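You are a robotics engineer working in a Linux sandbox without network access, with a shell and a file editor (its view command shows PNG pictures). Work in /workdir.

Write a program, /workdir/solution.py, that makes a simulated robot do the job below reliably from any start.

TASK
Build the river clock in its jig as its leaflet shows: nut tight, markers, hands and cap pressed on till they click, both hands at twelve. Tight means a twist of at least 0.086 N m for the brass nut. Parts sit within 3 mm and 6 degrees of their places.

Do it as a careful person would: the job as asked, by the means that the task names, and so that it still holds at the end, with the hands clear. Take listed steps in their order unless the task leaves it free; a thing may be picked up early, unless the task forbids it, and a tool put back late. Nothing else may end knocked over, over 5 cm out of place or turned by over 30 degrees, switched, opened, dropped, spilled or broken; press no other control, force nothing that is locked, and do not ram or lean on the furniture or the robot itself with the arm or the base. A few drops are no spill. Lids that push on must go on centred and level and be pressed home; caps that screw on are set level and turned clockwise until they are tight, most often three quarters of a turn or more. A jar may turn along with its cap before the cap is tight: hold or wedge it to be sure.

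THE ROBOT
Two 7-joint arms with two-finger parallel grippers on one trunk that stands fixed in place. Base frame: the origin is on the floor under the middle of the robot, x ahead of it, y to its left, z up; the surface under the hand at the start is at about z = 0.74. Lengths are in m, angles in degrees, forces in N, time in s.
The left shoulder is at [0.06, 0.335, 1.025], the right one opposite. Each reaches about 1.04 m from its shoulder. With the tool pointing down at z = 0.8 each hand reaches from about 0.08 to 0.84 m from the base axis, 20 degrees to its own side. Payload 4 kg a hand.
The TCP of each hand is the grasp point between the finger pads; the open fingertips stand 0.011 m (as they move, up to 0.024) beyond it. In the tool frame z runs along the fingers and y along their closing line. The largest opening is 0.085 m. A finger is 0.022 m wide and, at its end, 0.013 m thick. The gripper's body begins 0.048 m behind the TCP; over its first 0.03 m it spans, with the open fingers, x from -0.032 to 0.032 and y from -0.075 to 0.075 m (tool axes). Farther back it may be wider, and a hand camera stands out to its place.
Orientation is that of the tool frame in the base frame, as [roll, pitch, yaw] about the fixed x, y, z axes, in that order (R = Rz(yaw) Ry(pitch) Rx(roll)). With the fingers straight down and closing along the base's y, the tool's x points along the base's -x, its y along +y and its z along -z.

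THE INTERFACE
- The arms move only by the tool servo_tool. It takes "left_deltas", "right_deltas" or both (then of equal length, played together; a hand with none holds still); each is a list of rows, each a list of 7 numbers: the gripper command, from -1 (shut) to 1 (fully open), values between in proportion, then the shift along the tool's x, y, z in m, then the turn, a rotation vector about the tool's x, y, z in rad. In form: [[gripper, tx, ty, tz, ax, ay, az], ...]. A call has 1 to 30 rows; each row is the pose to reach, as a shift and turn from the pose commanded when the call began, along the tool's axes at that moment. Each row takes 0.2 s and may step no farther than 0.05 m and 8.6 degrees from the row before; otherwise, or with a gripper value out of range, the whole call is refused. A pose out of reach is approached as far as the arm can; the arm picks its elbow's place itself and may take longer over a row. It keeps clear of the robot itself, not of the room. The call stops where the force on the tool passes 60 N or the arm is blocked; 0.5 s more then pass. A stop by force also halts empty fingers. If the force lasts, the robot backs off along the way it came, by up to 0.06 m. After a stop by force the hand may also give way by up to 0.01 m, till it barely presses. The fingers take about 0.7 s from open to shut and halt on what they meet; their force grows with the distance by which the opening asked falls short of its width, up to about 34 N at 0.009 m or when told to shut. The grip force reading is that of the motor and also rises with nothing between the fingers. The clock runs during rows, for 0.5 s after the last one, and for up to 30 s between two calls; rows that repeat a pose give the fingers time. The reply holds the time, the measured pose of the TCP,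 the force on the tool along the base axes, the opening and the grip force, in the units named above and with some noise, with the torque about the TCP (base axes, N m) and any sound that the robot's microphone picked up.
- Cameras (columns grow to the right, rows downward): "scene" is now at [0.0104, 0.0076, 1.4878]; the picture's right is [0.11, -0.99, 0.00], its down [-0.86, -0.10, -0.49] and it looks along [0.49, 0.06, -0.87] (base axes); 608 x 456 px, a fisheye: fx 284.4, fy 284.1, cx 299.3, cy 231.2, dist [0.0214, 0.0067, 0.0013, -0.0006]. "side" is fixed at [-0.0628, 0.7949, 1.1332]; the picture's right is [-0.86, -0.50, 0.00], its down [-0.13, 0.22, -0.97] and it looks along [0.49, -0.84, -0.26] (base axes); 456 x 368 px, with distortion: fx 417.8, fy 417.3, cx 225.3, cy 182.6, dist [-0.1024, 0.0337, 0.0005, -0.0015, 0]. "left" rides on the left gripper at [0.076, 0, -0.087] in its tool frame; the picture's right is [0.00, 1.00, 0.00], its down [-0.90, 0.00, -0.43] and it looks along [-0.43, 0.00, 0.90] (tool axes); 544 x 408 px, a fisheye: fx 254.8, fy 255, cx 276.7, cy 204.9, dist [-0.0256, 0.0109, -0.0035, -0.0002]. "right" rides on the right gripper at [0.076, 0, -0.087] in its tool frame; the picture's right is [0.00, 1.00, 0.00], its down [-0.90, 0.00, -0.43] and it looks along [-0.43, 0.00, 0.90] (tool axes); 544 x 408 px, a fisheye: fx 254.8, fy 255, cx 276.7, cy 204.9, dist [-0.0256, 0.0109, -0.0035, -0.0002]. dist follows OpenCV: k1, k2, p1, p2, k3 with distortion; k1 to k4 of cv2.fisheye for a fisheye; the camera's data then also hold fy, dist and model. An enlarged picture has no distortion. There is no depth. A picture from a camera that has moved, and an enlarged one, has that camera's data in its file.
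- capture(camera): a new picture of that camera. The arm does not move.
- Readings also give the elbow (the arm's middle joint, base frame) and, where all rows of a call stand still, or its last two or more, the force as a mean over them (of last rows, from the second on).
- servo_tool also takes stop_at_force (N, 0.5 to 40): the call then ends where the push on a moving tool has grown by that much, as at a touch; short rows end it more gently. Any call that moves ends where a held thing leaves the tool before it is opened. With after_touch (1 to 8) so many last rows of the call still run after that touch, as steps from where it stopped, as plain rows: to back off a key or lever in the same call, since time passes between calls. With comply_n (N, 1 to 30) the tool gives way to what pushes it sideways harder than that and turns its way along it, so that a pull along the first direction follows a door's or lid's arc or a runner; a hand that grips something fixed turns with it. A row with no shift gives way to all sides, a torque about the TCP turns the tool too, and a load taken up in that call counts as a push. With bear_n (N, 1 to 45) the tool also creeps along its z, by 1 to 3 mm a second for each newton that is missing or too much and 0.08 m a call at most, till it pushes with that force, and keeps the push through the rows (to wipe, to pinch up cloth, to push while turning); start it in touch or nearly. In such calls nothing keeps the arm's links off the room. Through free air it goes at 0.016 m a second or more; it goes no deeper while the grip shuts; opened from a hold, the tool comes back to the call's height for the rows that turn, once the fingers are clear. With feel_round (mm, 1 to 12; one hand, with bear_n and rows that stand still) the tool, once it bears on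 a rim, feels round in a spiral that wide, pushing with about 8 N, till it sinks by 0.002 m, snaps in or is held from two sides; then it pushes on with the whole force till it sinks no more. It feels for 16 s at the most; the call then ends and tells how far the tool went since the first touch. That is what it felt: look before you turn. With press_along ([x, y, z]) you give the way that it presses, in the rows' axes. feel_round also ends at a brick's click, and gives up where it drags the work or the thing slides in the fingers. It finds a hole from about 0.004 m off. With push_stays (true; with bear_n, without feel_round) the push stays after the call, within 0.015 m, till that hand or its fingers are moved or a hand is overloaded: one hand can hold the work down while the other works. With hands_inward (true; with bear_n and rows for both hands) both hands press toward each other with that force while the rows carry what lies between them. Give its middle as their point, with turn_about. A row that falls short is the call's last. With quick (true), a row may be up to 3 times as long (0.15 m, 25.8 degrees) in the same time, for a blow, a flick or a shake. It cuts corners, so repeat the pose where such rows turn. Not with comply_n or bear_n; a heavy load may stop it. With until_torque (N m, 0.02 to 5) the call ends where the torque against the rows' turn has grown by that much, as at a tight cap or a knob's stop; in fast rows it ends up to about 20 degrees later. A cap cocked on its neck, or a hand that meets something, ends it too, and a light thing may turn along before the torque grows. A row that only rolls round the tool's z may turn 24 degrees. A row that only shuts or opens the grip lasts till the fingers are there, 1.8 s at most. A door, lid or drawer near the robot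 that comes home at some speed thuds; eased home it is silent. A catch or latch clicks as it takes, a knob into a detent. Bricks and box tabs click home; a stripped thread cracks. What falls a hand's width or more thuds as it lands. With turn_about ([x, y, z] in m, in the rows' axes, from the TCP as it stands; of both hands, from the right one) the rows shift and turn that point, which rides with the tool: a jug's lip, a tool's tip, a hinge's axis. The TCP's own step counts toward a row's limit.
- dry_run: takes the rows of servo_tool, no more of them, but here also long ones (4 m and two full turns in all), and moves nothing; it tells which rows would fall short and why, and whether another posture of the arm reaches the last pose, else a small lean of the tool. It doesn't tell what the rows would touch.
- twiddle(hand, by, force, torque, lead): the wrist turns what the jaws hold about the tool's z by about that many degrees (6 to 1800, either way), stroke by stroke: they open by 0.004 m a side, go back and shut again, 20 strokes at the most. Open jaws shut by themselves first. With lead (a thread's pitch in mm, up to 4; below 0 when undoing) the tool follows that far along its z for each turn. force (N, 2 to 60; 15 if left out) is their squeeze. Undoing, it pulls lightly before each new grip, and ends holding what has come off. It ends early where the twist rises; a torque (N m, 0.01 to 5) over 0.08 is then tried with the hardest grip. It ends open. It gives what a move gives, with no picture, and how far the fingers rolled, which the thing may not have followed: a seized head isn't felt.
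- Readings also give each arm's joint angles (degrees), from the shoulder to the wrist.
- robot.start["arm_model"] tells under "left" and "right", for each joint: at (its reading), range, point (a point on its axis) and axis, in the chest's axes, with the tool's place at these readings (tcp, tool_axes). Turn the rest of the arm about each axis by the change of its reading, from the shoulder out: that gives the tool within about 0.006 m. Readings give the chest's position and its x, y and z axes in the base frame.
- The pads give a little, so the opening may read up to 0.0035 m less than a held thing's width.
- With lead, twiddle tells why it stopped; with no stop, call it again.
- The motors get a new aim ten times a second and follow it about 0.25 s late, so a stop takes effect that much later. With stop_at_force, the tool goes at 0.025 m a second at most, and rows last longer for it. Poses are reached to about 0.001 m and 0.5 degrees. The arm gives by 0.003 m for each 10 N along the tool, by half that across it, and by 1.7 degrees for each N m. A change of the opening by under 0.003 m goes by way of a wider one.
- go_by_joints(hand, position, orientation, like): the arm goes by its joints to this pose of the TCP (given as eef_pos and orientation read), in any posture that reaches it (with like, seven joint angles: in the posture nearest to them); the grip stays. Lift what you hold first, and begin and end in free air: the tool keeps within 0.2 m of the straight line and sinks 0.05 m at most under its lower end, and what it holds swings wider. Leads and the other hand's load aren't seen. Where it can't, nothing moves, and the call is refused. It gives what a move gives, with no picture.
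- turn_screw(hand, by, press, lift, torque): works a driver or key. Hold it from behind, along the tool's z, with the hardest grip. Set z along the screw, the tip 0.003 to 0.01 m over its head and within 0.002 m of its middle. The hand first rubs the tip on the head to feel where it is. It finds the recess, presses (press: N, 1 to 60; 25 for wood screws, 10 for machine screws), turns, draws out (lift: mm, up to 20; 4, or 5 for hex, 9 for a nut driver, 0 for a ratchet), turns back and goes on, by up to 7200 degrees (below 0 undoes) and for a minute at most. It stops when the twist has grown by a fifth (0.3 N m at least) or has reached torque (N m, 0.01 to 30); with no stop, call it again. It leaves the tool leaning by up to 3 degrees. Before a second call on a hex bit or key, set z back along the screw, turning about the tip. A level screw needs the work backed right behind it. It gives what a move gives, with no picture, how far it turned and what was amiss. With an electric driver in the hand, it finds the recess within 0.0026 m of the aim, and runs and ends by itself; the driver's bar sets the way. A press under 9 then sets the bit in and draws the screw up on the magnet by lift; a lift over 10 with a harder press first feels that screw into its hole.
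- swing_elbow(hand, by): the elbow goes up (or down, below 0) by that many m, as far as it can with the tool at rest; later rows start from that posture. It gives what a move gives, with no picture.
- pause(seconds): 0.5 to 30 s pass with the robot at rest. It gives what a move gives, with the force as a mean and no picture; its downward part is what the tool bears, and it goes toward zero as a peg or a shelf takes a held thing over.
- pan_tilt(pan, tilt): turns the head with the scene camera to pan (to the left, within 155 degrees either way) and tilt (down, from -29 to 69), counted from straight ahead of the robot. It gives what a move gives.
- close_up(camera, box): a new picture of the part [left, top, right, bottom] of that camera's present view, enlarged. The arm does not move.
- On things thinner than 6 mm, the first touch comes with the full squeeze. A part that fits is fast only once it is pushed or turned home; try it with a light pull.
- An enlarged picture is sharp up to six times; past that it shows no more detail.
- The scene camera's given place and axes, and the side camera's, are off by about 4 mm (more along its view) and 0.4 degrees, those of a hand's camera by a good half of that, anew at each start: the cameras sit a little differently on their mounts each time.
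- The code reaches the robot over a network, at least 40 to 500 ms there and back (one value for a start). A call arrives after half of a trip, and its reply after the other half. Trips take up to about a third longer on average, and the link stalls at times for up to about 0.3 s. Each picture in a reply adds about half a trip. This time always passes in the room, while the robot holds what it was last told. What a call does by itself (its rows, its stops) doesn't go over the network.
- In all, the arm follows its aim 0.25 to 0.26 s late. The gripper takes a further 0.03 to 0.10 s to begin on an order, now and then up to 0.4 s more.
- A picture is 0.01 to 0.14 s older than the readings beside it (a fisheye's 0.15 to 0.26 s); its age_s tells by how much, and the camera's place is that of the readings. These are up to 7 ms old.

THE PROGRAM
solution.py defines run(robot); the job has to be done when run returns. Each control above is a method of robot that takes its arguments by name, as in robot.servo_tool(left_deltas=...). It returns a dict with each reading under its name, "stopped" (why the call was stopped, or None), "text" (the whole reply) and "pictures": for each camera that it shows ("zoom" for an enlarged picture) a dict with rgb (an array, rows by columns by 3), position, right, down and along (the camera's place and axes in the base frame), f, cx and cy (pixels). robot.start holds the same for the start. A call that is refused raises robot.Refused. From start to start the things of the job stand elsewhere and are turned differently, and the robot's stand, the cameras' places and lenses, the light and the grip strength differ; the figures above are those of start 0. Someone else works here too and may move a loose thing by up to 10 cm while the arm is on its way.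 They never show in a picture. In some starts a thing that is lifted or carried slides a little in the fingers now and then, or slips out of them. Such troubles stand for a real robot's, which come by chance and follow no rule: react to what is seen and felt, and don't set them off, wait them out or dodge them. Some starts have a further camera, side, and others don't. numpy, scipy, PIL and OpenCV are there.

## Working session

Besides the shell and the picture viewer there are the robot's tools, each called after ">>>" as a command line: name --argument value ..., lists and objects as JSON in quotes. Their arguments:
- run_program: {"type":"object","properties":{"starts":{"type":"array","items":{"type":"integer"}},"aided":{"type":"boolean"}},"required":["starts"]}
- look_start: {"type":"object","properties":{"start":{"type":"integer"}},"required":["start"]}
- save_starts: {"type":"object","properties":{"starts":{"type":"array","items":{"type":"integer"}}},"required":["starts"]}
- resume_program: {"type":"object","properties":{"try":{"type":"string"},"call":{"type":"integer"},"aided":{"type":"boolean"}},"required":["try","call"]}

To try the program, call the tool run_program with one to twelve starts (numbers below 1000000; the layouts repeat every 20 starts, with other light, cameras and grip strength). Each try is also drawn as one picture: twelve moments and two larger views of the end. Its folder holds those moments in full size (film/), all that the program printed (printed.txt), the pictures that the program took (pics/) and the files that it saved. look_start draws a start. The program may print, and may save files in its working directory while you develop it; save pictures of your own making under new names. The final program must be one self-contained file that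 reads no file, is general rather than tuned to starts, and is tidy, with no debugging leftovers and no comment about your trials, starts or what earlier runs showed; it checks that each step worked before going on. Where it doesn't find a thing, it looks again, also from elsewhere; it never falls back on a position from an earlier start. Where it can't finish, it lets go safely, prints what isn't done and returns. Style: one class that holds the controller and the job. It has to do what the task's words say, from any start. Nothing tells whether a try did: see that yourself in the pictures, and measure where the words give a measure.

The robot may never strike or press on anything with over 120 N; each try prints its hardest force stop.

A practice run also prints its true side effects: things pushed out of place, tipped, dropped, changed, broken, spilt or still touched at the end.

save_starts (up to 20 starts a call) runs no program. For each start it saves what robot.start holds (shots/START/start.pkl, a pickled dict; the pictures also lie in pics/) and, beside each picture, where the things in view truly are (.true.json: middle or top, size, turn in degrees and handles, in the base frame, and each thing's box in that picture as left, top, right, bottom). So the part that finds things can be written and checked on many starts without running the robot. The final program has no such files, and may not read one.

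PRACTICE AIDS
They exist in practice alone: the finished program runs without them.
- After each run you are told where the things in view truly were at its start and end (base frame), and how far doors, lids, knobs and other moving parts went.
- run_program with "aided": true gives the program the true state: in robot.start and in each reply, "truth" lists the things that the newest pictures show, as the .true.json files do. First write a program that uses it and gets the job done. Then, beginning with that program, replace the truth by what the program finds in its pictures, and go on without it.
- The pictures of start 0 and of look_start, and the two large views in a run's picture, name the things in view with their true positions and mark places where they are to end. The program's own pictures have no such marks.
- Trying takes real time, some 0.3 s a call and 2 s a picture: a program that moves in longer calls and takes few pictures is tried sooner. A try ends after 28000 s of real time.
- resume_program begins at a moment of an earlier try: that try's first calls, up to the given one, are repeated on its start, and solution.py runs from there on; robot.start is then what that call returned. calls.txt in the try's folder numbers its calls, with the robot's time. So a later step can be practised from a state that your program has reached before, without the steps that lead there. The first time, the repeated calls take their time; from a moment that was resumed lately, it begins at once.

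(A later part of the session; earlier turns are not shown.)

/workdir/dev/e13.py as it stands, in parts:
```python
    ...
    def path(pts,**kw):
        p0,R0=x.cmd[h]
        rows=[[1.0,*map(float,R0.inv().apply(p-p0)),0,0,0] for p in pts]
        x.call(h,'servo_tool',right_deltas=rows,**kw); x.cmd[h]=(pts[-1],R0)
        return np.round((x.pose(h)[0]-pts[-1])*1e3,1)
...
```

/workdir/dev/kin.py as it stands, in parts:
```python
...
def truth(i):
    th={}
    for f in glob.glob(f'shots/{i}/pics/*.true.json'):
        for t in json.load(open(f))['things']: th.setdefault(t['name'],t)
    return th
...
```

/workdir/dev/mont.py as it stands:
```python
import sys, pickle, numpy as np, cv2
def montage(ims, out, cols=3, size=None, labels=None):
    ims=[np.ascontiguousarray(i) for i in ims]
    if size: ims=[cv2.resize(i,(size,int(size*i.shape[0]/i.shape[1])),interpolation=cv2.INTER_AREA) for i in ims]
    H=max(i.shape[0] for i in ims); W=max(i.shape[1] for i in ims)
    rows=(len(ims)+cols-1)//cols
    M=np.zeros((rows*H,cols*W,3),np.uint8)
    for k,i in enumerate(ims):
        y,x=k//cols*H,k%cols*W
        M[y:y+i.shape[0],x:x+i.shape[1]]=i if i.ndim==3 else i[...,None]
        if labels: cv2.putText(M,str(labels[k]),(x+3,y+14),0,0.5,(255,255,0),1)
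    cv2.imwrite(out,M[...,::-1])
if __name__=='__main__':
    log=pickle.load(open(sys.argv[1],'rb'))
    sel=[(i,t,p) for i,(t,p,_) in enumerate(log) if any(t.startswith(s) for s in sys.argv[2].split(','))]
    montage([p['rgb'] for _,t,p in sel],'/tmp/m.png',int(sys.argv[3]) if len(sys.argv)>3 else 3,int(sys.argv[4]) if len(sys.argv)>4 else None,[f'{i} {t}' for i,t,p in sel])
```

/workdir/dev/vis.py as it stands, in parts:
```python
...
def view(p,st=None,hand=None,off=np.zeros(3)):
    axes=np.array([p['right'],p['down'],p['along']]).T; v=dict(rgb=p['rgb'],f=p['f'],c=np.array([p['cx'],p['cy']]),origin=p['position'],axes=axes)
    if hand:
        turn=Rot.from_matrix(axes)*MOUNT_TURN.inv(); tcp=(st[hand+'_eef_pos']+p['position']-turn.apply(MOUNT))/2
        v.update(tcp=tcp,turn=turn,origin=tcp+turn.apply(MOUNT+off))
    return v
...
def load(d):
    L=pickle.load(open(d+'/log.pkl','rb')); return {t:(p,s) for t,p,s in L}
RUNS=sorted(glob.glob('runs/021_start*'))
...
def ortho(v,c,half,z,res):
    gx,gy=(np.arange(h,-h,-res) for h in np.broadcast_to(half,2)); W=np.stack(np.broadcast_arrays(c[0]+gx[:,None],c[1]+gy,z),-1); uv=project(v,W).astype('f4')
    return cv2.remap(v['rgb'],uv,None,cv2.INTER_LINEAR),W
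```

View /workdir/start0/pics/000_scene.png

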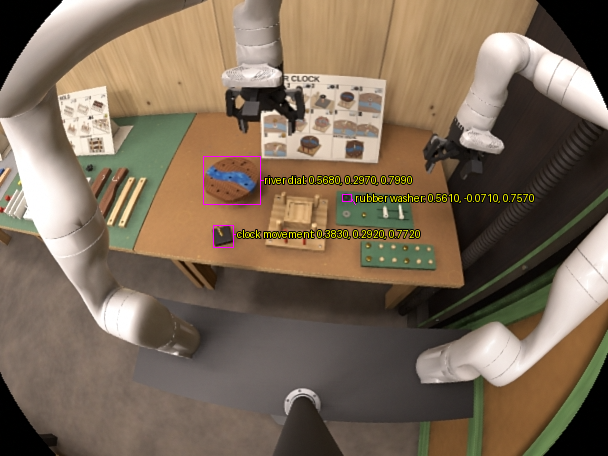

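```bash
cd /workdir; ls runs/021_start2 runs/021_start2/pics | head -60; cat runs/021_start2/trace.txt | head -30; python3 -c "
import sys; sys.path.insert(0,'dev')
from kin import *
for k,v in truth(0).items(): print(k,{a:b for a,b in v.items() if a not in ('name',)})
"; for i in 9 10 11 12 13 14 15; do echo "--- e$i"; cat dev/e$i.py; done
```

```text
runs/021_start2:
calls.txt
film
film.png
log.pkl
pics
printed.txt
solution.py
trace.txt

runs/021_start2/pics:
000_left.json
000_left.png
000_right.json
000_right.png
000_scene.json
000_scene.png
000_side.json
000_side.png
005_scene.json
005_scene.png
006_zoom.json
006_zoom.png
007_zoom.json
007_zoom.png
011_zoom.json
011_zoom.png
012_zoom.json
012_zoom.png
013_zoom.json
013_zoom.png
017_zoom.json
017_zoom.png
018_zoom.json
018_zoom.png
021_zoom.json
021_zoom.png
026_zoom.json
026_zoom.png
031_zoom.json
031_zoom.png
032_zoom.json
032_zoom.png
036_zoom.json
036_zoom.png
040_zoom.json
040_zoom.png
043_zoom.json
043_zoom.png
047_zoom.json
047_zoom.png
051_zoom.json
051_zoom.png
055_zoom.json
055_zoom.png
060_zoom.json
060_zoom.png
061_zoom.json
061_zoom.png
064_zoom.json
go_by_joints 2.8 [0.4199, 0.421, 1.0394] [0.1286, 0.3447, 1.4389] [-8.3, 9.4, 7.1, 97.5, -1.1, 73.1, 105.7] None False
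go_by_joints 7.0 [0.4498, -0.2699, 1.0396] [0.1513, -0.3234, 1.4349] [9.2, 12.6, 1.0, 93.3, -0.4, 74.1, 81.7] None False
pan_tilt 8.3 [0.4198, 0.42, 1.0407] [0.1286, 0.3447, 1.4389] [-8.3, 9.4, 7.1, 97.3, -1.3, 73.4, 105.7] None False
move 12.6 [0.4655, 0.1322, 0.9319] [0.2271, 0.2618, 1.4016] [23.7, 25.8, -3.1, 95.3, 1.5, 58.9, 62.7] None False
servo_tool 15.5 [0.4644, 0.1303, 0.91] [0.2375, 0.2569, 1.3964] [23.8, 27.4, -3.2, 97.3, 1.7, 55.3, 62.4] None False
move 19.0 [0.3854, 0.2631, 0.9221] [0.1512, 0.3158, 1.433] [12.1, 12.7, 0.9, 117.6, -0.4, 49.4, 65.1] None False
servo_tool 21.9 [0.3874, 0.263, 0.8998] [0.1691, 0.3114, 1.4279] [12.0, 15.1, 0.8, 119.7, -0.4, 45.0, 65.2] None False
move 24.3 [0.387, 0.2621, 0.8716] [0.1905, 0.3075, 1.4236] [11.8, 18.6, 0.6, 121.9, -0.4, 39.4, 65.2] None False
servo_tool 26.4 [0.3873, 0.2633, 0.8494] [0.2105, 0.302, 1.4187] [11.6, 21.4, 0.5, 123.5, -0.5, 35.1, 65.3] None False
move 28.1 [0.3866, 0.2626, 0.9293] [0.1486, 0.3204, 1.4353] [11.2, 12.0, 0.0, 116.8, -0.1, 50.9, 64.8] None False
move 30.2 [0.5986, 0.3606, 0.9494] [0.3055, 0.3453, 1.365] [-2.5, 35.6, 1.5, 74.5, -0.8, 70.0, 94.1] None False
servo_tool 32.4 [0.5989, 0.3604, 0.9288] [0.3098, 0.3463, 1.3636] [-2.5, 36.6, 1.3, 76.6, -0.8, 66.8, 94.0] None False
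move 35.0 [0.398, 0.3999, 1.0007] [0.1184, 0.3447, 1.4377] [-10.8, 8.0, 1.1, 106.6, -0.1, 65.2, 102.0] None False
move 37.0 [0.6042, -0.2906, 0.9174] [0.3186, -0.3284, 1.3577] [1.4, 38.2, -4.6, 76.3, 3.0, 65.8, 113.8] None False
servo_tool 39.1 [0.6027, -0.2887, 0.8955] [0.3291, -0.3256, 1.3483] [1.6, 39.4, -4.7, 78.1, 3.2, 62.6, 113.3] None False
move 41.6 [0.5516, -0.1429, 0.8332] [0.326, -0.2453, 1.3379] [18.4, 41.9, -3.8, 86.5, 3.3, 51.6, 96.6] None False
servo_tool 43.8 [0.554, -0.1441, 0.8109] [0.3385, -0.2433, 1.3287] [18.0, 44.1, -4.0, 87.3, 3.5, 48.7, 96.7] None False
move 45.4 [0.4981, -0.1773, 0.8332] [0.2975, -0.2689, 1.3677] [15.6, 35.6, -5.0, 100.2, 3.9, 44.1, 97.5] None False
servo_tool 47.5 [0.4974, -0.177, 0.8116] [0.3115, -0.2674, 1.3556] [15.8, 37.9, -4.8, 101.1, 4.3, 41.1, 97.0] None False
move 49.2 [0.5819, -0.1896, 0.8332] [0.3478, -0.275, 1.3317] [12.3, 43.6, -4.2, 83.3, 3.3, 53.3, 102.6] None False
servo_tool 51.4 [0.5813, -0.1906, 0.8105] [0.3518, -0.273, 1.3191] [12.2, 45.3, -4.2, 84.6, 3.7, 50.2, 102.4] None False
move 52.9 [0.5256, -0.2228, 0.8332] [0.313, -0.2953, 1.3614] [9.2, 37.0, -5.2, 97.3, 4.1, 45.6, 103.7] None False
servo_tool 55.1 [0.5253, -0.2231, 0.8121] [0.3247, -0.2939, 1.3506] [9.4, 39.3, -5.1, 98.2, 4.5, 42.7, 103.3] None False
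move 59.0 [0.5635, -0.2828, 0.8325] [0.3245, -0.2493, 1.3428] [18.0, 40.6, 21.0, 92.1, -17.9, 50.6, 39.8] None False
servo_tool 61.1 [0.5622, -0.2826, 0.8098] [0.3367, -0.2505, 1.3341] [17.3, 42.4, 20.0, 93.2, -18.6, 47.6, 40.5] None False
move 62.6 [0.5885, -0.3249, 0.8303] [0.3448, -0.2762, 1.3305] [11.9, 43.1, 20.0, 86.7, -17.5, 53.2, 43.8] None False
servo_tool 64.8 [0.5886, -0.3279, 0.8103] [0.3535, -0.2772, 1.3214] [11.4, 44.8, 19.3, 87.9, -18.0, 50.4, 44.3] None False
move 66.3 [0.589, -0.327, 0.8717] [0.3251, -0.2784, 1.3472] [12.1, 39.6, 20.4, 84.8, -15.5, 58.2, 42.3] None False
move 69.3 [0.3931, -0.2587, 0.9178] [0.1595, -0.3101, 1.4319] [15.2, 14.1, 4.2, 116.7, -1.4, 49.2, 84.9] None False
servo_tool 71.5 [0.3937, -0.2589, 0.8942] [0.1765, -0.3051, 1.4289] [15.0, 16.7, 3.9, 118.6, -1.6, 45.0, 84.9] None False
clock movement {'centre': [0.383, 0.292, 0.772], 'size': [0.056, 0.056, 0.064], 'yaw': -68.0, 'tilt': 0, 'foot_top_z': [0.74, 0.804], 'box': [130, 267, 170, 309]}
river dial {'centre': [0.568, 0.297, 0.799], 'size': [0.18, 0.169, 0.018], 'yaw': -113.0, 'tilt': 0, 'foot_top_z': [0.79, 0.808], 'box': [25, 228, 123, 276]}
rubber washer {'centre': [0.561, -0.071, 0.757], 'size': [0.028, 0.028, 0.003], 'yaw': -88.0, 'tilt': 0, 'foot_top_z': [0.756, 0.759], 'box': [182, 214, 192, 218]}
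steel washer {'centre': [0.497, -0.073, 0.757], 'size': [0.023, 0.023, 0.002], 'yaw': -88.0, 'tilt': 0, 'foot_top_z': [0.756, 0.758], 'box': [203, 218, 212, 221]}
brass hour marker {'centre': [0.352, -0.143, 0.755], 'size': [0.016, 0.016, 0.017], 'yaw': -88.0, 'tilt': 0, 'foot_top_z': [0.746, 0.763], 'box': [266, 218, 272, 223]}
maple hour marker {'centre': [0.353, -0.181, 0.755], 'size': [0.012, 0.012, 0.017], 'yaw': -88.0, 'tilt': 0, 'foot_top_z': [0.746, 0.763]}
--- e9
def run(robot):
    x = X(robot); J=np.array([0.4648,0.0711]); x.g['right']=G(0.04)
    h='left'; u,R=far(105.7,0)
    x.fine(h,np.r_[J,0.868]+u*0.0885,R)
    x.rel(h,[0,0,-0.056],step=0.003,stop_at_force=4,tag='touch')
    x.move(h,hold=2,bear_n=8,feel_round=4,press_along=[0,-1,0],tag='feel'); x.scene([*J,0.83],0.11,'a')
    x.rel(h,[0,0,-0.02],step=0.003,stop_at_force=5,tag='touch')
    x.move(h,g=G(0.028)); x.move(h,x.cmd[h][0]+u*0.05,step=0.005,stop_at_force=5,tag='out'); x.rel(h,[0,0,0.13]); x.move(h,[0.42,0.35,0.97],rz(150)*DOWN)
    x.scene([*J,0.83],0.11,'a')
    h='right'; W=[0.497,-0.073]
    x.move(h,[*W,0.85],DOWN,g=G(0.036)); x.fine(h,[*W,0.7535+tip(0.023)])
    x.move(h,g=-1); x.rel(h,[0,0,0.11]); x.tipzoom(h,'a')
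    x.move(h,[*J,0.89]); x.fine(h,[*J,0.853+0.003-0.0025+tip(0.023)]); x.tipzoom(h,'a')
    x.rel(h,[0,0,-0.035],step=0.003,stop_at_force=3,tag='touch'); x.tipzoom(h,'a')
    x.move(h,hold=2,bear_n=8,feel_round=3,tag='feel'); x.tipzoom(h,'a')
    x.move(h,g=G(0.034)); x.rel(h,[0,0,0.05]);  x.tipzoom(h,'a',0.05)
    W=[0.563,-0.126]
    x.move(h,[*W,0.9],DOWN,g=G(0.03)); x.fine(h,[*W,0.757+tip(0.018)])
    x.move(h,g=-1); x.rel(h,[0,0,0.11]); x.tipzoom(h,'a')
    x.move(h,[*J,0.89]); x.fine(h,[*J,0.853+0.003+0.001+tip(0.018)]); x.tipzoom(h,'a')
    x.rel(h,[0,0,-0.03],step=0.003,stop_at_force=3,tag='touch'); x.tipzoom(h,'a')
    x.call(h,'pause',seconds=0.5)
    x.save()
--- e10
def run(robot):
    x = X(robot); J=np.array([0.4648,0.0711]); x.g['left']=G(0.028); x.q=True
    h='right'
    x.move(h,hold=2,bear_n=6,feel_round=3,tag='feel'); x.tipzoom(h,'a',0.02)
    x.call(h,'pause',seconds=0.5)
    for i in range(2):
        x.move(h,R=x.cmd[h][1]*rz(90),astep=0.3,bear_n=4,until_torque=0.1,tag='turn'); x.tipzoom(h,'a',0.02)
    for i in range(3):
        x.call(h,'twiddle',hand=h,by=720,force=15,torque=0.12,lead=1.0); x.sync(h); x.tipzoom(h,'a',0.02)
    x.save()
--- e11
def run(robot):
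    x = X(robot); J=np.array([0.4648,0.0711]); x.g['left']=G(0.028); x.g['right']=G(0.0275)
    h='right'
    x.rel(h,[0,0,0.08]); x.move(h,[*J,0.95],rz(-80)*DOWN); x.move(h,[J[0]+0.03,J[1],0.93],DOWN,hold=2)
    x.zoom(h,[*J,0.826],0.1,'a')
    for W,w,a in (([.394,-.141],0.016,0),([.395,-.179],0.012,30)):
        x.move(h,[*W,0.88],DOWN,g=G(w+0.012)); x.fine(h,[*W,0.7575+tip(w)]); x.tipzoom(h,'a')
        x.move(h,g=-1); x.rel(h,[0,0,0.02],step=0.005); x.rel(h,[0,0,0.09]); x.tipzoom(h,'a')
        H=J+0.063*np.array([np.cos(np.radians(a)),-np.sin(np.radians(a))])
        x.move(h,[*H,0.89]); x.fine(h,[*H,0.826+0.0115+0.003+tip(w)]); x.tipzoom(h,'a')
        x.rel(h,[0,0,-0.016],step=0.002,stop_at_force=3,tag='touch'); x.tipzoom(h,'a')
        x.move(h,hold=2,bear_n=15,feel_round=3,tag='feel'); x.tipzoom(h,'a')
        x.move(h,g=G(w+0.012)); x.rel(h,[0,0,0.02]); x.tipzoom(h,'a'); x.move(h,g=-1)
        x.rel(h,[0,0,-0.03],step=0.002,stop_at_force=3,tag='touch'); 
        for f in (10,20,30): x.move(h,hold=5,bear_n=f,tag=f'press{f}')
        x.rel(h,[0,0,0.05]); x.tipzoom(h,'a',0.06)
    x.save()
--- e12
def run(robot):
    x = X(robot); J=np.array([0.4655,0.0708]); x.g['left']=G(0.028); x.g['right']=-1
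    h='right'
    x.move(h,g=G(0.028),hold=1)
    for W,w,zt,zd in (([.504,-.1985],0.0135,0.7565,0.835),([.506,-.249],0.0134,0.7565,0.842),([.499,-.128],0.012,0.7575,0.848)):
        x.move(h,[*W,0.90],rz(2)*DOWN,g=G(w+0.014)); x.fine(h,[*W,0.80]); x.tipzoom(h,'a',0.04); x.fine(h,[*W,zt+tip(w)]); x.tipzoom(h,'a')
        x.move(h,g=-1); x.rel(h,[0,0,0.02],step=0.005); x.rel(h,[0,0,0.11]); x.tipzoom(h,'a',0.04)
        x.move(h,[*J,0.91],DOWN); x.fine(h,[*J,0.853+0.003+0.001+tip(w)]); x.tipzoom(h,'a')
        x.move(h,[*J,zd-0.003+tip(w)],step=0.002,stop_at_force=3,tag='touch'); x.tipzoom(h,'a')
        x.move(h,hold=2,bear_n=12,feel_round=2,tag='feel'); x.tipzoom(h,'a')
        x.move(h,hold=5,bear_n=15,tag='press'); x.tipzoom(h,'a')
        x.move(h,g=G(w+0.012)); x.rel(h,[0,0,0.05],step=0.01); x.sync(h); x.move(h,R=DOWN); x.tipzoom(h,'a',0.05)
    x.save()
--- e13
def run(robot):
    x = X(robot); h='right'; x.brief=lambda *a:None
    x.move('left',[0.4,0.4,1.03],DOWN)
    def path(pts,**kw):
        p0,R0=x.cmd[h]
        rows=[[1.0,*map(float,R0.inv().apply(p-p0)),0,0,0] for p in pts]
        x.call(h,'servo_tool',right_deltas=rows,**kw); x.cmd[h]=(pts[-1],R0)
        return np.round((x.pose(h)[0]-pts[-1])*1e3,1)
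    def line(a,b,step):
        n=int(np.linalg.norm(b-a)/step)+1; return [a+(b-a)*(i+1)/n for i in range(n)]
    T=[np.array(p) for p in ([.465,.07,.92],[.38,-.2,.88],[.52,.04,.92],[.55,-.1,.88],[.41,.1,.92],[.36,-.3,.88])]
    x.move(h,T[-1],DOWN)
    for mode in 'ABCDEF':
        out=[]
        for P in T:
            a=x.cmd[h][0]; u=(P-a)/np.linalg.norm(P-a); up=np.array([0,0,1.])
            if mode=='A': e=path(line(a,P,0.04)); e2=path([P]*4); out.append((e,e2)); continue
            if mode=='B': pts=line(a,P-u*0.03,0.04)+[P-u*d for d in (0.015,0.007,0.003,0.001,0)]
            if mode=='C': pts=line(a,P,0.04)+[P+r*np.array([np.cos(i*np.pi/2),np.sin(i*np.pi/2),0]) for i,r in enumerate(np.linspace(0.006,0,10))]
            if mode=='D': pts=line(a,P+up*0.02,0.04)+line(P+up*0.02,P,0.0041)
            if mode=='E': pts=line(a,P+up*0.03,0.04)+line(P+up*0.03,P+up*0.01,0.007)+line(P+up*0.01,P,0.0021)
            if mode=='F':
                e=path(line(a,P+up*0.02,0.04)+line(P+up*0.02,P+up*0.01,0.0034)); e2=path(line(P+up*0.01,P,0.0021),stop_at_force=3); out.append((e,e2)); continue
            out.append((path(pts),))
        print(mode,x.st['t']); [print('  ',*o) for o in out]
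--- e14
LOG=open('trace.txt','w')
def run(robot):
    x = X(robot)
    try: job(x,robot)
    except Exception as e: print(repr(e))
    x.save(); LOG.close()
def job(x,robot):
    pass; x.brief=lambda h,r,tag='':print(tag,r['t'],x.st[h+'_eef_pos'],x.st[h+'_elbow'],x.st[h+'_joint angles'],r['stopped'],'reach' in r['text'],file=LOG); x.cams.update(robot.start['pictures'])
    T={}
    def note():
        d={}
        for t in x.st.get('truth',[]): d.setdefault(t['name'],[]).append(t)
        for k,v in d.items():
            if len(v)>=len(T.get(k,[])): T[k]=v
    def ease(h,P,R=None,g=None,fast=None):
        P=np.array(P); up=np.array([0,0,1.]); x.move(h,P+up*0.022,R,g=g,step=0.04)
        p0,R0=x.cmd[h]; rows=[[x.g[h],*map(float,R0.inv().apply(P+up*d-p0)),0,0,0] for d in (.015,.01,.007,.005,.003,.0015,0)]
        x.call(h,'servo_tool',**{h+'_deltas':rows}); x.cmd[h]=(P,R0)
    for h,P,yaw in (('left',[0.42,0.42,1.04],90),('right',[0.45,-0.27,1.04],-90)):
        x.call(h,'go_by_joints',hand=h,position=P,orientation=list((rz(yaw)*DOWN).as_euler('xyz',degrees=True)),like=[10,15,0,95,0,70,90]); x.cmd[h]=(np.array(P),rz(yaw)*DOWN)
    x.call('left','pan_tilt',pan=6,tilt=58)
    r=robot.capture(camera='scene'); x.st['truth']=r['truth']; note(); x.cams['scene']=r['pictures']['scene']; x.log.append(('scene',x.cams['scene'],{}))
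    x.scene([0.47,0.3,0.76],0.22,'sceneL'); x.scene([0.47,-0.12,0.76],0.26,'sceneR')
    x.log.append(('truth',None,T))
    M=T['clock movement'][0]; D=T['river dial'][0]; W=T['rubber washer'][0]; J=np.array([0.465,0.0705,0.79])
    h='left'; R=rz(90)*DOWN
    ease(h,J+[0,0.06,0.12],R,g=G(0.06)); x.zoom(h,J,0.12,'jig'); x.zoom(h,J,0.05,'pocket'); x.tipzoom(h,'Lf60',0.05)
    R=rz(M['yaw']+180)*DOWN; C=np.array(M['centre'])
    ease(h,[C[0],C[1],0.90],R,g=G(0.03)); x.tipzoom(h,'Lf30',0.03); x.zoom(h,C,0.10,'movhigh')
    ease(h,[C[0],C[1],0.85],R,g=G(0.08)); x.zoom(h,C,0.055,'mov')
    x.move(h,[C[0],C[1],0.93]); C=np.array(D['centre'])
    ease(h,C+[0,0.07,0.13],rz(90)*DOWN); x.zoom(h,C,0.115,'dial')
    x.move(h,[0.40,0.40,1.0])
    h='right'; a=W['yaw']+90; R=rz(a-90)*DOWN; o=np.array([*W['centre'][:2],0.756])
    at=lambda u,v: o+rz(a).apply([u,v,0])
    ease(h,at(-0.03,-0.15)+[0,0,0.14],R,g=G(0.06)); x.zoom(h,at(-0.03,-0.09),0.14,'parts'); x.tipzoom(h,'Rf60',0.05)
    for n,u,v,w in (('rubber',0,0,.028),('steel',-.064,0,.023),('nut',0,-.055,.019),('cap',-.064,-.055,.012),('hour',-.0614,-.1254,.0135),('minute',-.0612,-.176,.0135)):
        P=at(u,v); ease(h,P+[0,0,0.055],rz(a-180)*DOWN if n in ('hour','minute') else R,g=G(w+0.014)); x.zoom(h,P+rz(a).apply([0.015*(n in('hour','minute')),0,0]),0.045,n)
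        x.st['truth']=None
    ms=T['brass hour marker']+T['maple hour marker']; C=np.mean([m['centre'] for m in ms],0); a=ms[0]['yaw']+90; R=rz(a-90)*DOWN; x.rel(h,[0,0,0.06])
    ease(h,C+rz(a).apply([0,-0.06,0.14]),R,g=G(0.03)); x.zoom(h,C,0.14,'markers'); x.tipzoom(h,'Rf30',0.03)
    for n,m,w in (('maple',ms[-1],.012),('brass',ms[2],.016)):
        P=np.array([*m['centre'][:2],0.756]); ease(h,P+[0,0,0.055],R,g=G(w+0.012)); x.zoom(h,P,0.04,n)
    x.move(h,x.cmd[h][0]+[0,0,0.1])
    
--- e15
def run(robot):
    x = X(robot); x.q=True
    h='right'
    print(x.st['right_elbow'])
    x.call(h,'swing_elbow',hand=h,by=0.1); print(x.st['right_elbow'])
    for p,t in ((-60,20),(-90,10),(60,20)):
        x.call(h,'pan_tilt',pan=p,tilt=t); x.cap('scene','s')
    for P,a in (([0.42,-0.33,1.05],0),([0.66,-0.3,0.92],0),([0.66,-0.3,0.80],-23),([0.465,0.07,0.9],0),([0.465,0.07,0.9],-120),([0.465,0.07,0.9],0),([0.35,-0.34,0.8],20),([0.4,0.1,0.88],0),([0.55,-0.3,0.8],30),([0.35,-0.34,0.8],-15)):
        x.move(h,P,rz(a)*DOWN); print('   elbow',x.st['right_elbow'])
    x.save()
```

```bash
cd /workdir; cat > /tmp/a.py <<'E'
import sys; sys.path.insert(0,'dev')
from vis import *
ims=[]
for d in RUNS[:4]:
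    L=load(d)
    a,_=ortho(view(L['sceneL'][0]),(0.48,0.28),(0.24,0.26),0.76,0.001)
    b,_=ortho(view(L['sceneR'][0]),(0.48,-0.2),(0.24,0.22),0.76,0.001)
    ims.append(np.hstack([a,b]))
    print(d,L['sceneL'][0]['rgb'].shape,L['sceneL'][0]['f'],L['sceneR'][0]['f'])
montage(ims,'/tmp/m.png',2,800)
E
python3 /tmp/a.py; python3 - <<'E'
import sys; sys.path.insert(0,'/workdir/dev')
import os; os.chdir('/workdir')
from kin import *
import json,glob
for i in range(20):
    th={}
    for f in glob.glob(f'shots/{i}/pics/*.true.json'):
        for t in json.load(open(f))['things']: th.setdefault(t['name'],{})[tuple(t['centre'])]=t
    d=list(th['river dial'].values())[0]; m=list(th['clock movement'].values())[0] if 'clock movement' in th else None
    w=list(th['rubber washer'].values())[0] if 'rubber washer' in th else None
    mk=np.array([k for n in th if 'marker' in n for k in th[n]])
    print(i,d['centre'][:2],d['yaw']+90,m and (m['centre'][:2],m['yaw']),w and (w['centre'][:2],w['yaw']+90),len(mk),mk.min(0)[:2] if len(mk) else '',mk.max(0)[:2] if len(mk) else '')
E
```

```text
runs/021_start11 (608, 608, 3) 1111.8 907.9
runs/021_start13 (608, 608, 3) 1119.2 907.9
runs/021_start14 (608, 608, 3) 1119.2 907.9
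runs/021_start18 (608, 608, 3) 1119.2 907.9
0 [0.568, 0.297] -23.0 ([0.383, 0.292], -68.0) ([0.561, -0.071], 2.0) 12 [ 0.352 -0.333] [ 0.4   -0.141]
1 [0.549, 0.302] 20.0 ([0.38, 0.268], -82.0) ([0.624, -0.129], -2.0) 12 [ 0.353 -0.248] [ 0.409 -0.056]
2 [0.599, 0.29] -10.0 ([0.388, 0.263], -76.0) ([0.554, -0.144], 30.0) 12 [ 0.36  -0.295] [ 0.419 -0.102]
3 [0.416, 0.421] -34.0 ([0.432, 0.22], -125.0) ([0.609, -0.119], -3.0) 12 [ 0.351 -0.338] [ 0.425 -0.143]
4 [0.546, 0.268] -21.0 ([0.38, 0.289], -98.0) ([0.614, -0.104], 1.0) 12 [ 0.347 -0.265] [ 0.417 -0.071]
5 [0.549, 0.27] -30.0 ([0.377, 0.261], -109.0) ([0.672, -0.15], -23.0) 12 [ 0.348 -0.278] [ 0.43  -0.083]
6 [0.546, 0.356] -8.0 ([0.392, 0.244], -74.0) ([0.59, -0.149], 6.0) 12 [ 0.344 -0.29 ] [ 0.428 -0.095]
7 [0.552, 0.374] -20.0 ([0.373, 0.248], -78.0) ([0.643, -0.115], -11.0) 12 [ 0.378 -0.28 ] [ 0.448 -0.086]
8 [0.534, 0.337] 25.0 ([0.359, 0.274], -77.0) ([0.632, -0.119], -4.0) 12 [ 0.374 -0.303] [ 0.445 -0.109]
9 [0.572, 0.303] -32.0 ([0.378, 0.217], -106.0) ([0.616, -0.14], 7.0) 12 [ 0.404 -0.318] [ 0.446 -0.128]
10 [0.556, 0.268] 35.0 ([0.375, 0.248], -102.0) ([0.681, -0.099], 0.0) 12 [ 0.381 -0.278] [ 0.442 -0.085]
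11 [0.495, 0.409] 34.0 ([0.357, 0.216], -95.0) ([0.592, -0.105], 0.0) 12 [ 0.348 -0.318] [ 0.455 -0.126]
12 [0.563, 0.255] -6.0 ([0.372, 0.211], -83.0) ([0.576, -0.135], 1.0) 12 [ 0.34  -0.301] [ 0.397 -0.109]
13 [0.557, 0.276] 25.0 ([0.378, 0.235], -112.0) ([0.592, -0.092], 8.0) 12 [ 0.383 -0.291] [ 0.448 -0.098]
14 [0.581, 0.38] -23.0 ([0.4, 0.274], -72.0) ([0.623, -0.152], -10.0) 12 [ 0.368 -0.34 ] [ 0.447 -0.145]
15 [0.547, 0.289] -8.0 ([0.385, 0.257], -57.0) ([0.609, -0.132], -1.0) 12 [ 0.371 -0.298] [ 0.444 -0.104]
16 [0.551, 0.352] 21.0 ([0.387, 0.275], -66.0) ([0.589, -0.083], 5.0) 12 [ 0.358 -0.313] [ 0.443 -0.118]
17 [0.596, 0.347] -6.0 ([0.405, 0.287], -104.0) ([0.622, -0.071], -5.0) 12 [ 0.387 -0.261] [ 0.453 -0.068]
18 [0.507, 0.406] 21.0 ([0.459, 0.226], -125.0) ([0.574, -0.116], -1.0) 12 [ 0.389 -0.324] [ 0.437 -0.133]
19 [0.469, 0.412] 15.0 ([0.393, 0.23], -123.0) ([0.592, -0.105], 0.0) 12 [ 0.353 -0.281] [ 0.442 -0.086]
```

View /tmp/m.png

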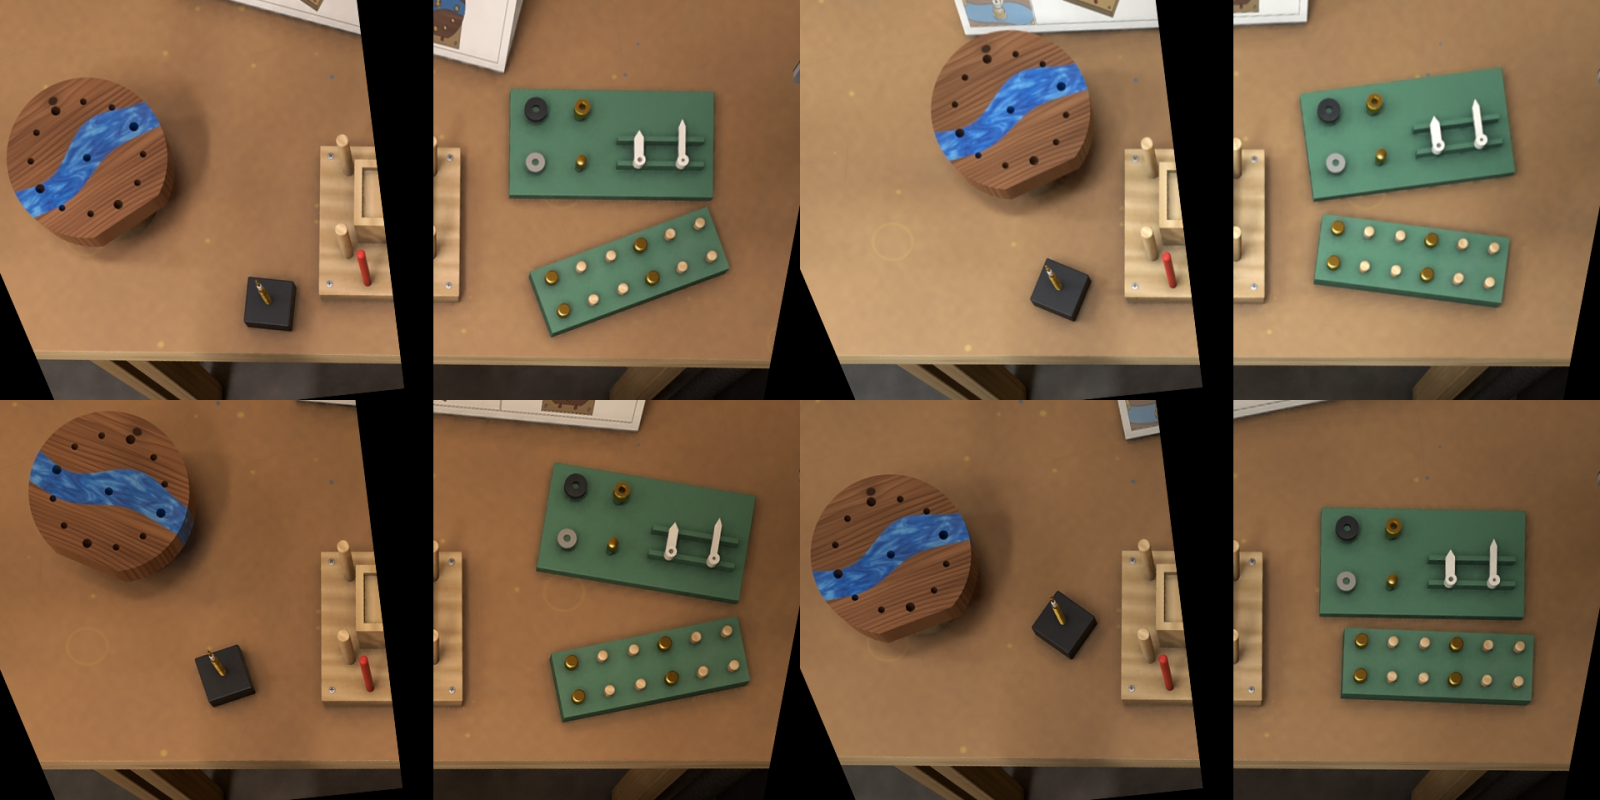

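```bash
cd /workdir; for r in 013 014; do echo "=== $r"; cut -c1-420 runs/${r}_start0/printed.txt | sed -e 's/\[np.float64(//g' | grep -v '^move' | grep -v '^fine' ; done; echo; cat dev/e7.py dev/e8.py
```

```text
=== 013
touch t 112.8 [0.4405, 0.1565, 0.8172] [89.7, 0.1, 15.5] F [0.3, -0.5, -1.9] M [0.27, 0.02, 0.01] op 0.018 33.4 ["stopped in row 19 (left hand): the force on the tool changed by as much as was asked; the commanded pose now lies on the row's line, as far along as the tool got"]
feel t 130.0 [0.4488, 0.1561, 0.8162] [89.2, 0.0, 14.6] F [-2.0, 8.8, 5.4] M [-0.1, 0.07, 0.14] op 0.018 34.2 ['the left tool went since the first touch: [0.0072, -0.0005, 0.0]']
touch t 131.6 [0.4487, 0.1563, 0.8161] [88.9, 0.0, 14.5] F [0.0, 1.7, 1.3] M [0.12, 0.12, 0.06] op 0.018 33.5 ["stopped in row 3 (left hand): the force on the tool changed by as much as was asked; the commanded pose now lies on the row's line, as far along as the tool got"]
out t 135.4 [0.4337, 0.2012, 0.8179] [89.0, -0.1, 14.7] F [0.2, 0.2, -0.3] M [0.0, -0.01, -0.01] op 0.0275 0.1 []
touch t 161.3 [0.4664, 0.0708, 0.8582] [179.9, 0.0, 179.9] F [-0.1, 0.5, -0.3] M [-0.02, -0.06, 0.0] op 0.0231 33.8 ["stopped in row 8 (right hand): the force on the tool changed by as much as was asked; the commanded pose now lies on the row's line, as far along as the tool got"]
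feel t 166.9 [0.4656, 0.0691, 0.8498] [-180.0, -0.1, -180.0] F [0.0, 0.3, 0.5] M [-0.02, -0.01, 0.01] op 0.0231 33.9 ['the right tool went since the first touch: [-0.0001, -0.0024, -0.0083]', 'stopped in row 3 (right hand): it sank and bears again, or is held from two sides; the commanded pose is now the measured one']
touch t 184.4 [0.4632, 0.0691, 0.86] [180.0, -0.1, 180.0] F [1.3, -0.6, 0.6] M [0.0, -0.06, 0.01] op 0.019 33.9 ["stopped in row 10 (right hand): the force on the tool changed by as much as was asked; the commanded pose now lies on the row's line, as far along as the tool got"]
pause t 185.7 [0.4629, 0.0688, 0.8601] [180.0, 0.0, 180.0] F [1.9, 1.3, -0.6] M [-0.03, -0.08, 0.02] op 0.019 33.5 []
=== 014
feel t 194.6 [0.4649, 0.0696, 0.858] [-179.6, -0.5, -179.9] F [-0.3, -0.1, 0.8] M [0.01, 0.03, 0.01] op 0.0188 34.5 q [20.8, 55.6, -51.4, 73.0, 42.6, 71.3, 107.1] ['the right tool went since the first touch: [0.0025, -0.0001, -0.0026]', 'stopped in row 3 (right hand): it sank and bears again, or is held from two sides; the commanded pose is now the measured one']
pause t 195.9 [0.4649, 0.0698, 0.858] [-179.6, -0.5, -179.9] F [-1.4, -1.0, 0.7] M [0.0, 0.01, 0.0] op 0.0188 34.0 q [20.9, 55.6, -51.3, 72.9, 42.6, 71.4, 107.1] []
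turn t 198.9 [0.4649, 0.0705, 0.8582] [-179.7, 0.1, 90.0] F [1.1, 0.3, 3.4] M [0.0, 0.03, -0.03] op 0.0188 34.3 q [29.4, 49.0, -30.1, 73.5, 24.7, 64.2, 28.4] []
turn t 202.0 [0.4674, 0.0708, 0.8576] [179.8, 0.4, -0.1] F [1.6, -2.1, 4.1] M [0.01, 0.06, -0.01] op 0.0188 33.1 q [40.7, 45.6, -7.1, 73.9, 5.5, 61.3, -48.4] []
twiddle t 259.1 [0.4654, 0.0709, 0.856] [179.8, 1.0, -0.2] F [-0.4, 0.0, 0.1] M [0.03, 0.03, -0.04] op 0.029 0.0 q [43.1, 45.6, -2.0, 73.6, 0.9, 61.6, -45.1] ['fingers rolled: 720.0', 'strokes: 6']
twiddle t 316.8 [0.465, 0.0711, 0.8534] [-179.9, 1.3, -0.8] F [0.5, -0.6, 0.3] M [0.02, -0.02, 0.02] op 0.029 0.1 q [43.9, 45.7, -0.4, 74.0, -0.7, 61.2, -44.6] ['fingers rolled: 720.0', 'strokes: 6']
twiddle t 369.7 [0.4658, 0.0712, 0.8529] [-179.7, 1.2, 15.6] F [-1.0, 0.2, 0.2] M [-0.01, -0.01, 0.01] op 0.0275 0.0 q [42.0, 46.0, -4.0, 73.8, 2.3, 61.2, -30.1] ['fingers rolled: 579.0', 'strokes: 6', 'stopped: the twist at the wrist rose to the torque asked for']

def run(robot):
    x = X(robot); J=np.array([0.4648,0.0711]); x.g['right']=G(0.04); x.q=True
    h='left'
    u,R=side(90,0); print(R.apply([0,0,1]), side(90,10)[1].apply([0,0,1]))
    x.move(h,[0.39,0.28,0.92],R,g=G(0.032))
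    for w,t in ((0.032,0),(0.018,0),(0.032,8),(0.04,12)):
        x.move(h,[0.39,0.28,0.83],side(90,t)[1],g=G(w),hold=1)
        x.rel(h,[0,0,-0.055],step=0.003,stop_at_force=3,tag=f'touch {w} {t}')
        x.cap('side','s'); 
        x.rel(h,[0,0,0.03])
    x.cap('scene','s'); x.cap('left','s')
    x.save()
def run(robot):
    x = X(robot); J=np.array([0.4648,0.0711]); x.g['right']=G(0.04); x.q=True
    h='left'; C=np.array([0.563,0.2995,0.799]); az=105-23
    x.move(h,[0.5,0.4,0.97],rz(90)*DOWN,g=G(0.032)); x.move(h,[0.55,0.43,0.97],rz(az+90)*DOWN)
    u,R=far(az,7)
    x.move(h,C+u*0.13+[0,0,0.09],R)
    x.fine(h,C+u*0.13+[0,0,0.002]); x.cap(h,'a')
    x.move(h,C+u*0.088+[0,0,0.002],step=0.004,stop_at_force=4,tag='in'); x.cap(h,'a')
    x.move(h,g=-1); x.cap(h,'a')
    x.move(h,x.cmd[h][0]+[0,0,0.014],far(az,0)[1],step=0.002,hold=2); x.cap(h,'a'); x.cap('side','a')
    x.rel(h,[0,0,0.07],step=0.01,hold=3); x.cap(h,'a'); x.cap('side','a')
    u,R=far(105,0)
    x.move(h,np.r_[J,0.88]+u*0.088,R,step=0.02,hold=3); x.cap(h,'a')
    x.scene([*J,0.87],0.12,'a'); x.scene([0.563,0.3,0.78],0.12,'a')
    print([t for t in x.st.get('truth',[]) if 'riser' in t['name'] or 'dial' in t['name']])
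    x.save()
```

```bash
cd /workdir; for r in 015 016; do echo "=== $r"; cut -c1-400 runs/${r}_start0/printed.txt | grep -v '^fine' | sed -E 's/\[-?1[78][0-9.]+, [^]]*\]//; s/M \[[^]]*\]//' | awk '!/^move/ || /stop|heard/' | head -34 ; done
```

```text
=== 015
7.08 times; it has an f, cx and cy of its own
touch t 399.8 [0.5288, 0.0712, 0.8584]  F [0.8, 1.0, -2.2]  op 0.0159 34.0 ["stopped in row 5 (right hand): the force on the tool changed by as much as was asked; the commanded pose now lies on the row's line, as far along as the tool got"]
feel t 406.3 [0.5287, 0.0708, 0.8532]  F [-0.7, -0.3, -0.3]  op 0.0159 33.8 ['the right tool went since the first touch: [-0.001, -0.0004, -0.0049]', 'heard: snap', 'stopped in row 3 (right hand): it sank and bears again, or is held from two sides; the commanded pose is now the measured one']
touch t 412.2 [0.5284, 0.0719, 0.8574]  F [0.2, -0.9, 1.6]  op 0.0 27.9 ["stopped in row 11 (right hand): the force on the tool changed by as much as was asked; the commanded pose now lies on the row's line, as far along as the tool got"]
press10 t 414.0 [0.5283, 0.0722, 0.8573]  F [-2.9, -4.0, 10.2]  op 0.0 24.3 []
press20 t 415.8 [0.5285, 0.0723, 0.8571]  F [-4.5, -5.2, 20.3]  op 0.0 23.9 []
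press30 t 417.6 [0.5305, 0.0713, 0.856]  F [-3.3, -6.6, 29.4]  op 0.0 24.0 []
touch t 445.1 [0.518, 0.0392, 0.8545]  F [0.3, 0.7, -1.0]  op 0.0118 34.2 ["stopped in row 7 (right hand): the force on the tool changed by as much as was asked; the commanded pose now lies on the row's line, as far along as the tool got"]
feel t 455.7 [0.5206, 0.0407, 0.8508]  F [-1.5, -1.0, 1.4]  op 0.0118 33.6 ['the right tool went since the first touch: [0.0005, 0.0015, -0.002]', 'stopped in row 3 (right hand): it sank and bears again, or is held from two sides; the commanded pose is now the measured one']
touch t 461.1 [0.5206, 0.0421, 0.8591]  F [0.4, 0.2, 1.0]  op 0.0 25.1 ["stopped in row 8 (right hand): the force on the tool changed by as much as was asked; the commanded pose now lies on the row's line, as far along as the tool got"]
press10 t 462.9 [0.5201, 0.0415, 0.8555]  F [-3.0, 0.0, 7.6]  op 0.0 23.8 ['heard: snap']
press20 t 464.7 [0.5199, 0.0414, 0.8552]  F [-4.5, -3.5, 20.5]  op 0.0 23.8 []
press30 t 466.5 [0.52, 0.0417, 0.8549]  F [-6.6, -6.6, 30.1]  op 0.0 23.8 []
=== 016
1.98 times; it has an f, cx and cy of its own
move t 469.7 [0.519, 0.0419, 0.8863]  F [-0.8, 0.0, 0.1]  op 0.0281 0.1 ['stops so far: 1, the hardest at 60 N']
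move t 471.9 [0.5056, -0.2, 0.8996]  F [0.5, 0.4, -0.6]  op 0.0281 0.1 ['stops so far: 1, the hardest at 60 N']
move t 482.6 [0.5037, -0.1983, 0.7817]  F [0.3, -0.4, 0.6]  op 0.0134 33.5 ['stops so far: 1, the hardest at 60 N']
move t 484.2 [0.5041, -0.197, 0.8006]  F [-1.1, 0.5, 0.3]  op 0.0134 33.9 ['stops so far: 1, the hardest at 60 N']
move t 485.6 [0.5046, -0.1983, 0.9126]  F [-0.8, 0.1, -0.3]  op 0.0134 33.6 ['stops so far: 1, the hardest at 60 N']
move t 488.0 [0.47, 0.0663, 0.9092]  F [0.5, 0.8, -0.3]  op 0.0134 33.6 ['stops so far: 1, the hardest at 60 N']
touch t 497.0 [0.4662, 0.0702, 0.8611]  F [0.2, 0.8, 1.3]  op 0.0134 33.4 ['heard: snap', 'stops so far: 1, the hardest at 60 N', "stopped in row 14 (right hand): the force on the tool changed by as much as was asked; the commanded pose now lies on the row's line, as far along as the tool got"]
feel t 514.4 [0.466, 0.0699, 0.861]  F [2.9, 3.9, 6.0]  op 0.0134 34.3 ['the right tool went since the first touch: [-0.0001, -0.0003, 0.0]', 'stops so far: 1, the hardest at 60 N']
press t 516.4 [0.466, 0.0699, 0.861]  F [-1.1, 2.2, 14.1]  op 0.0134 34.0 ['stops so far: 1, the hardest at 60 N']
move t 518.0 [0.466, 0.0699, 0.861]  F [0.0, -1.0, 0.4]  op 0.0252 0.0 ['stops so far: 1, the hardest at 60 N']
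move t 519.8 [0.4646, 0.0667, 0.9014]  F [0.6, 0.6, 0.4]  op 0.0252 0.0 ['stops so far: 1, the hardest at 60 N']
move t 520.6 [0.4645, 0.0665, 0.9013]  F [-0.1, -0.1, -0.6]  op 0.0252 0.1 ['stops so far: 1, the hardest at 60 N']
move t 523.5 [0.5066, -0.2483, 0.9018]  F [-0.1, 0.9, -0.7]  op 0.0273 0.0 ['stops so far: 1, the hardest at 60 N']
move t 537.6 [0.5056, -0.2503, 0.7813]  F [-0.5, 0.4, -0.3]  op 0.0136 34.2 ['stops so far: 1, the hardest at 60 N']
move t 539.2 [0.5071, -0.2489, 0.8004]  F [0.1, 0.0, 0.0]  op 0.0136 33.8 ['stops so far: 1, the hardest at 60 N']
move t 540.8 [0.5045, -0.2491, 0.9107]  F [-0.7, -0.3, 0.5]  op 0.0136 33.9 ['stops so far: 1, the hardest at 60 N']
move t 543.7 [0.4634, 0.0722, 0.9113]  F [-0.3, 0.3, 0.3]  op 0.0136 33.6 ['stops so far: 1, the hardest at 60 N']
touch t 551.8 [0.4675, 0.0702, 0.8782]  F [0.2, -1.3, 0.9]  op 0.0136 33.7 ['stops so far: 1, the hardest at 60 N', "stopped in row 4 (right hand): the force on the tool changed by as much as was asked; the commanded pose now lies on the row's line, as far along as the tool got"]
feel t 554.4 [0.4667, 0.0698, 0.8675]  F [0.3, 0.4, 0.4]  op 0.0136 34.0 ['the right tool went since the first touch: [-0.0008, -0.0003, -0.0008]', 'heard: snap', 'stops so far: 1, the hardest at 60 N', 'stopped in row 3 (right hand): it sank and bears again, or is held from two sides; the commanded pose is now the measured one']
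press t 556.3 [0.4667, 0.0698, 0.8675]  F [-2.5, -3.4, 14.9]  op 0.0136 34.0 ['stops so far: 1, the hardest at 60 N']
move t 557.9 [0.4667, 0.0696, 0.8674]  F [0.0, -0.1, 0.2]  op 0.0251 0.1 ['stops so far: 1, the hardest at 60 N']
move t 559.7 [0.4666, 0.0692, 0.9098]  F [0.4, -1.4, -0.4]  op 0.0251 0.0 ['stops so far: 1, the hardest at 60 N']
move t 560.5 [0.4665, 0.0693, 0.9102]  F [0.0, 0.1, 0.0]  op 0.0251 0.2 ['stops so far: 1, the hardest at 60 N']
move t 562.5 [0.4962, -0.1283, 0.8979]  F [0.3, 0.6, 0.3]  op 0.0251 0.0 ['stops so far: 1, the hardest at 60 N']
move t 572.4 [0.4985, -0.1282, 0.7829]  F [0.7, -0.5, -0.2]  op 0.0127 34.1 ['stops so far: 1, the hardest at 60 N']
move t 574.0 [0.4988, -0.1276, 0.8008]  F [0.5, -0.7, 0.1]  op 0.0127 33.8 ['stops so far: 1, the hardest at 60 N']
move t 575.4 [0.4962, -0.1276, 0.9118]  F [-0.1, 0.9, 0.6]  op 0.0127 33.0 ['stops so far: 1, the hardest at 60 N']
move t 577.5 [0.4628, 0.0703, 0.9098]  F [0.0, -0.4, 0.9]  op 0.0127 33.2 ['stops so far: 1, the hardest at 60 N']
touch t 584.3 [0.4642, 0.0703, 0.8792]  F [-0.1, 0.4, -0.1]  op 0.0127 33.7 ['stops so far: 1, the hardest at 60 N', "stopped in row 4 (right hand): the force on the tool changed by as much as was asked; the commanded pose now lies on the row's line, as far along as the tool got"]
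feel t 590.8 [0.465, 0.0704, 0.8753]  F [0.0, -0.3, 0.2]  op 0.0127 34.1 ['the right tool went since the first touch: [-0.0002, 0.0, -0.001]', 'heard: snap', 'stops so far: 1, the hardest at 60 N', 'stopped in row 3 (right hand): it sank and bears again, or is held from two sides; the commanded pose is now the measured one']
press t 592.8 [0.465, 0.0705, 0.8752]  F [-3.4, -5.0, 16.6]  op 0.0127 33.8 ['stops so far: 1, the hardest at 60 N']
move t 594.4 [0.465, 0.0704, 0.8752]  F [0.0, -1.0, -0.3]  op 0.0245 0.1 ['stops so far: 1, the hardest at 60 N']
move t 596.2 [0.4662, 0.0692, 0.9161]  F [-0.4, -1.0, -0.2]  op 0.0245 0.2 ['stops so far: 1, the hardest at 60 N']
```

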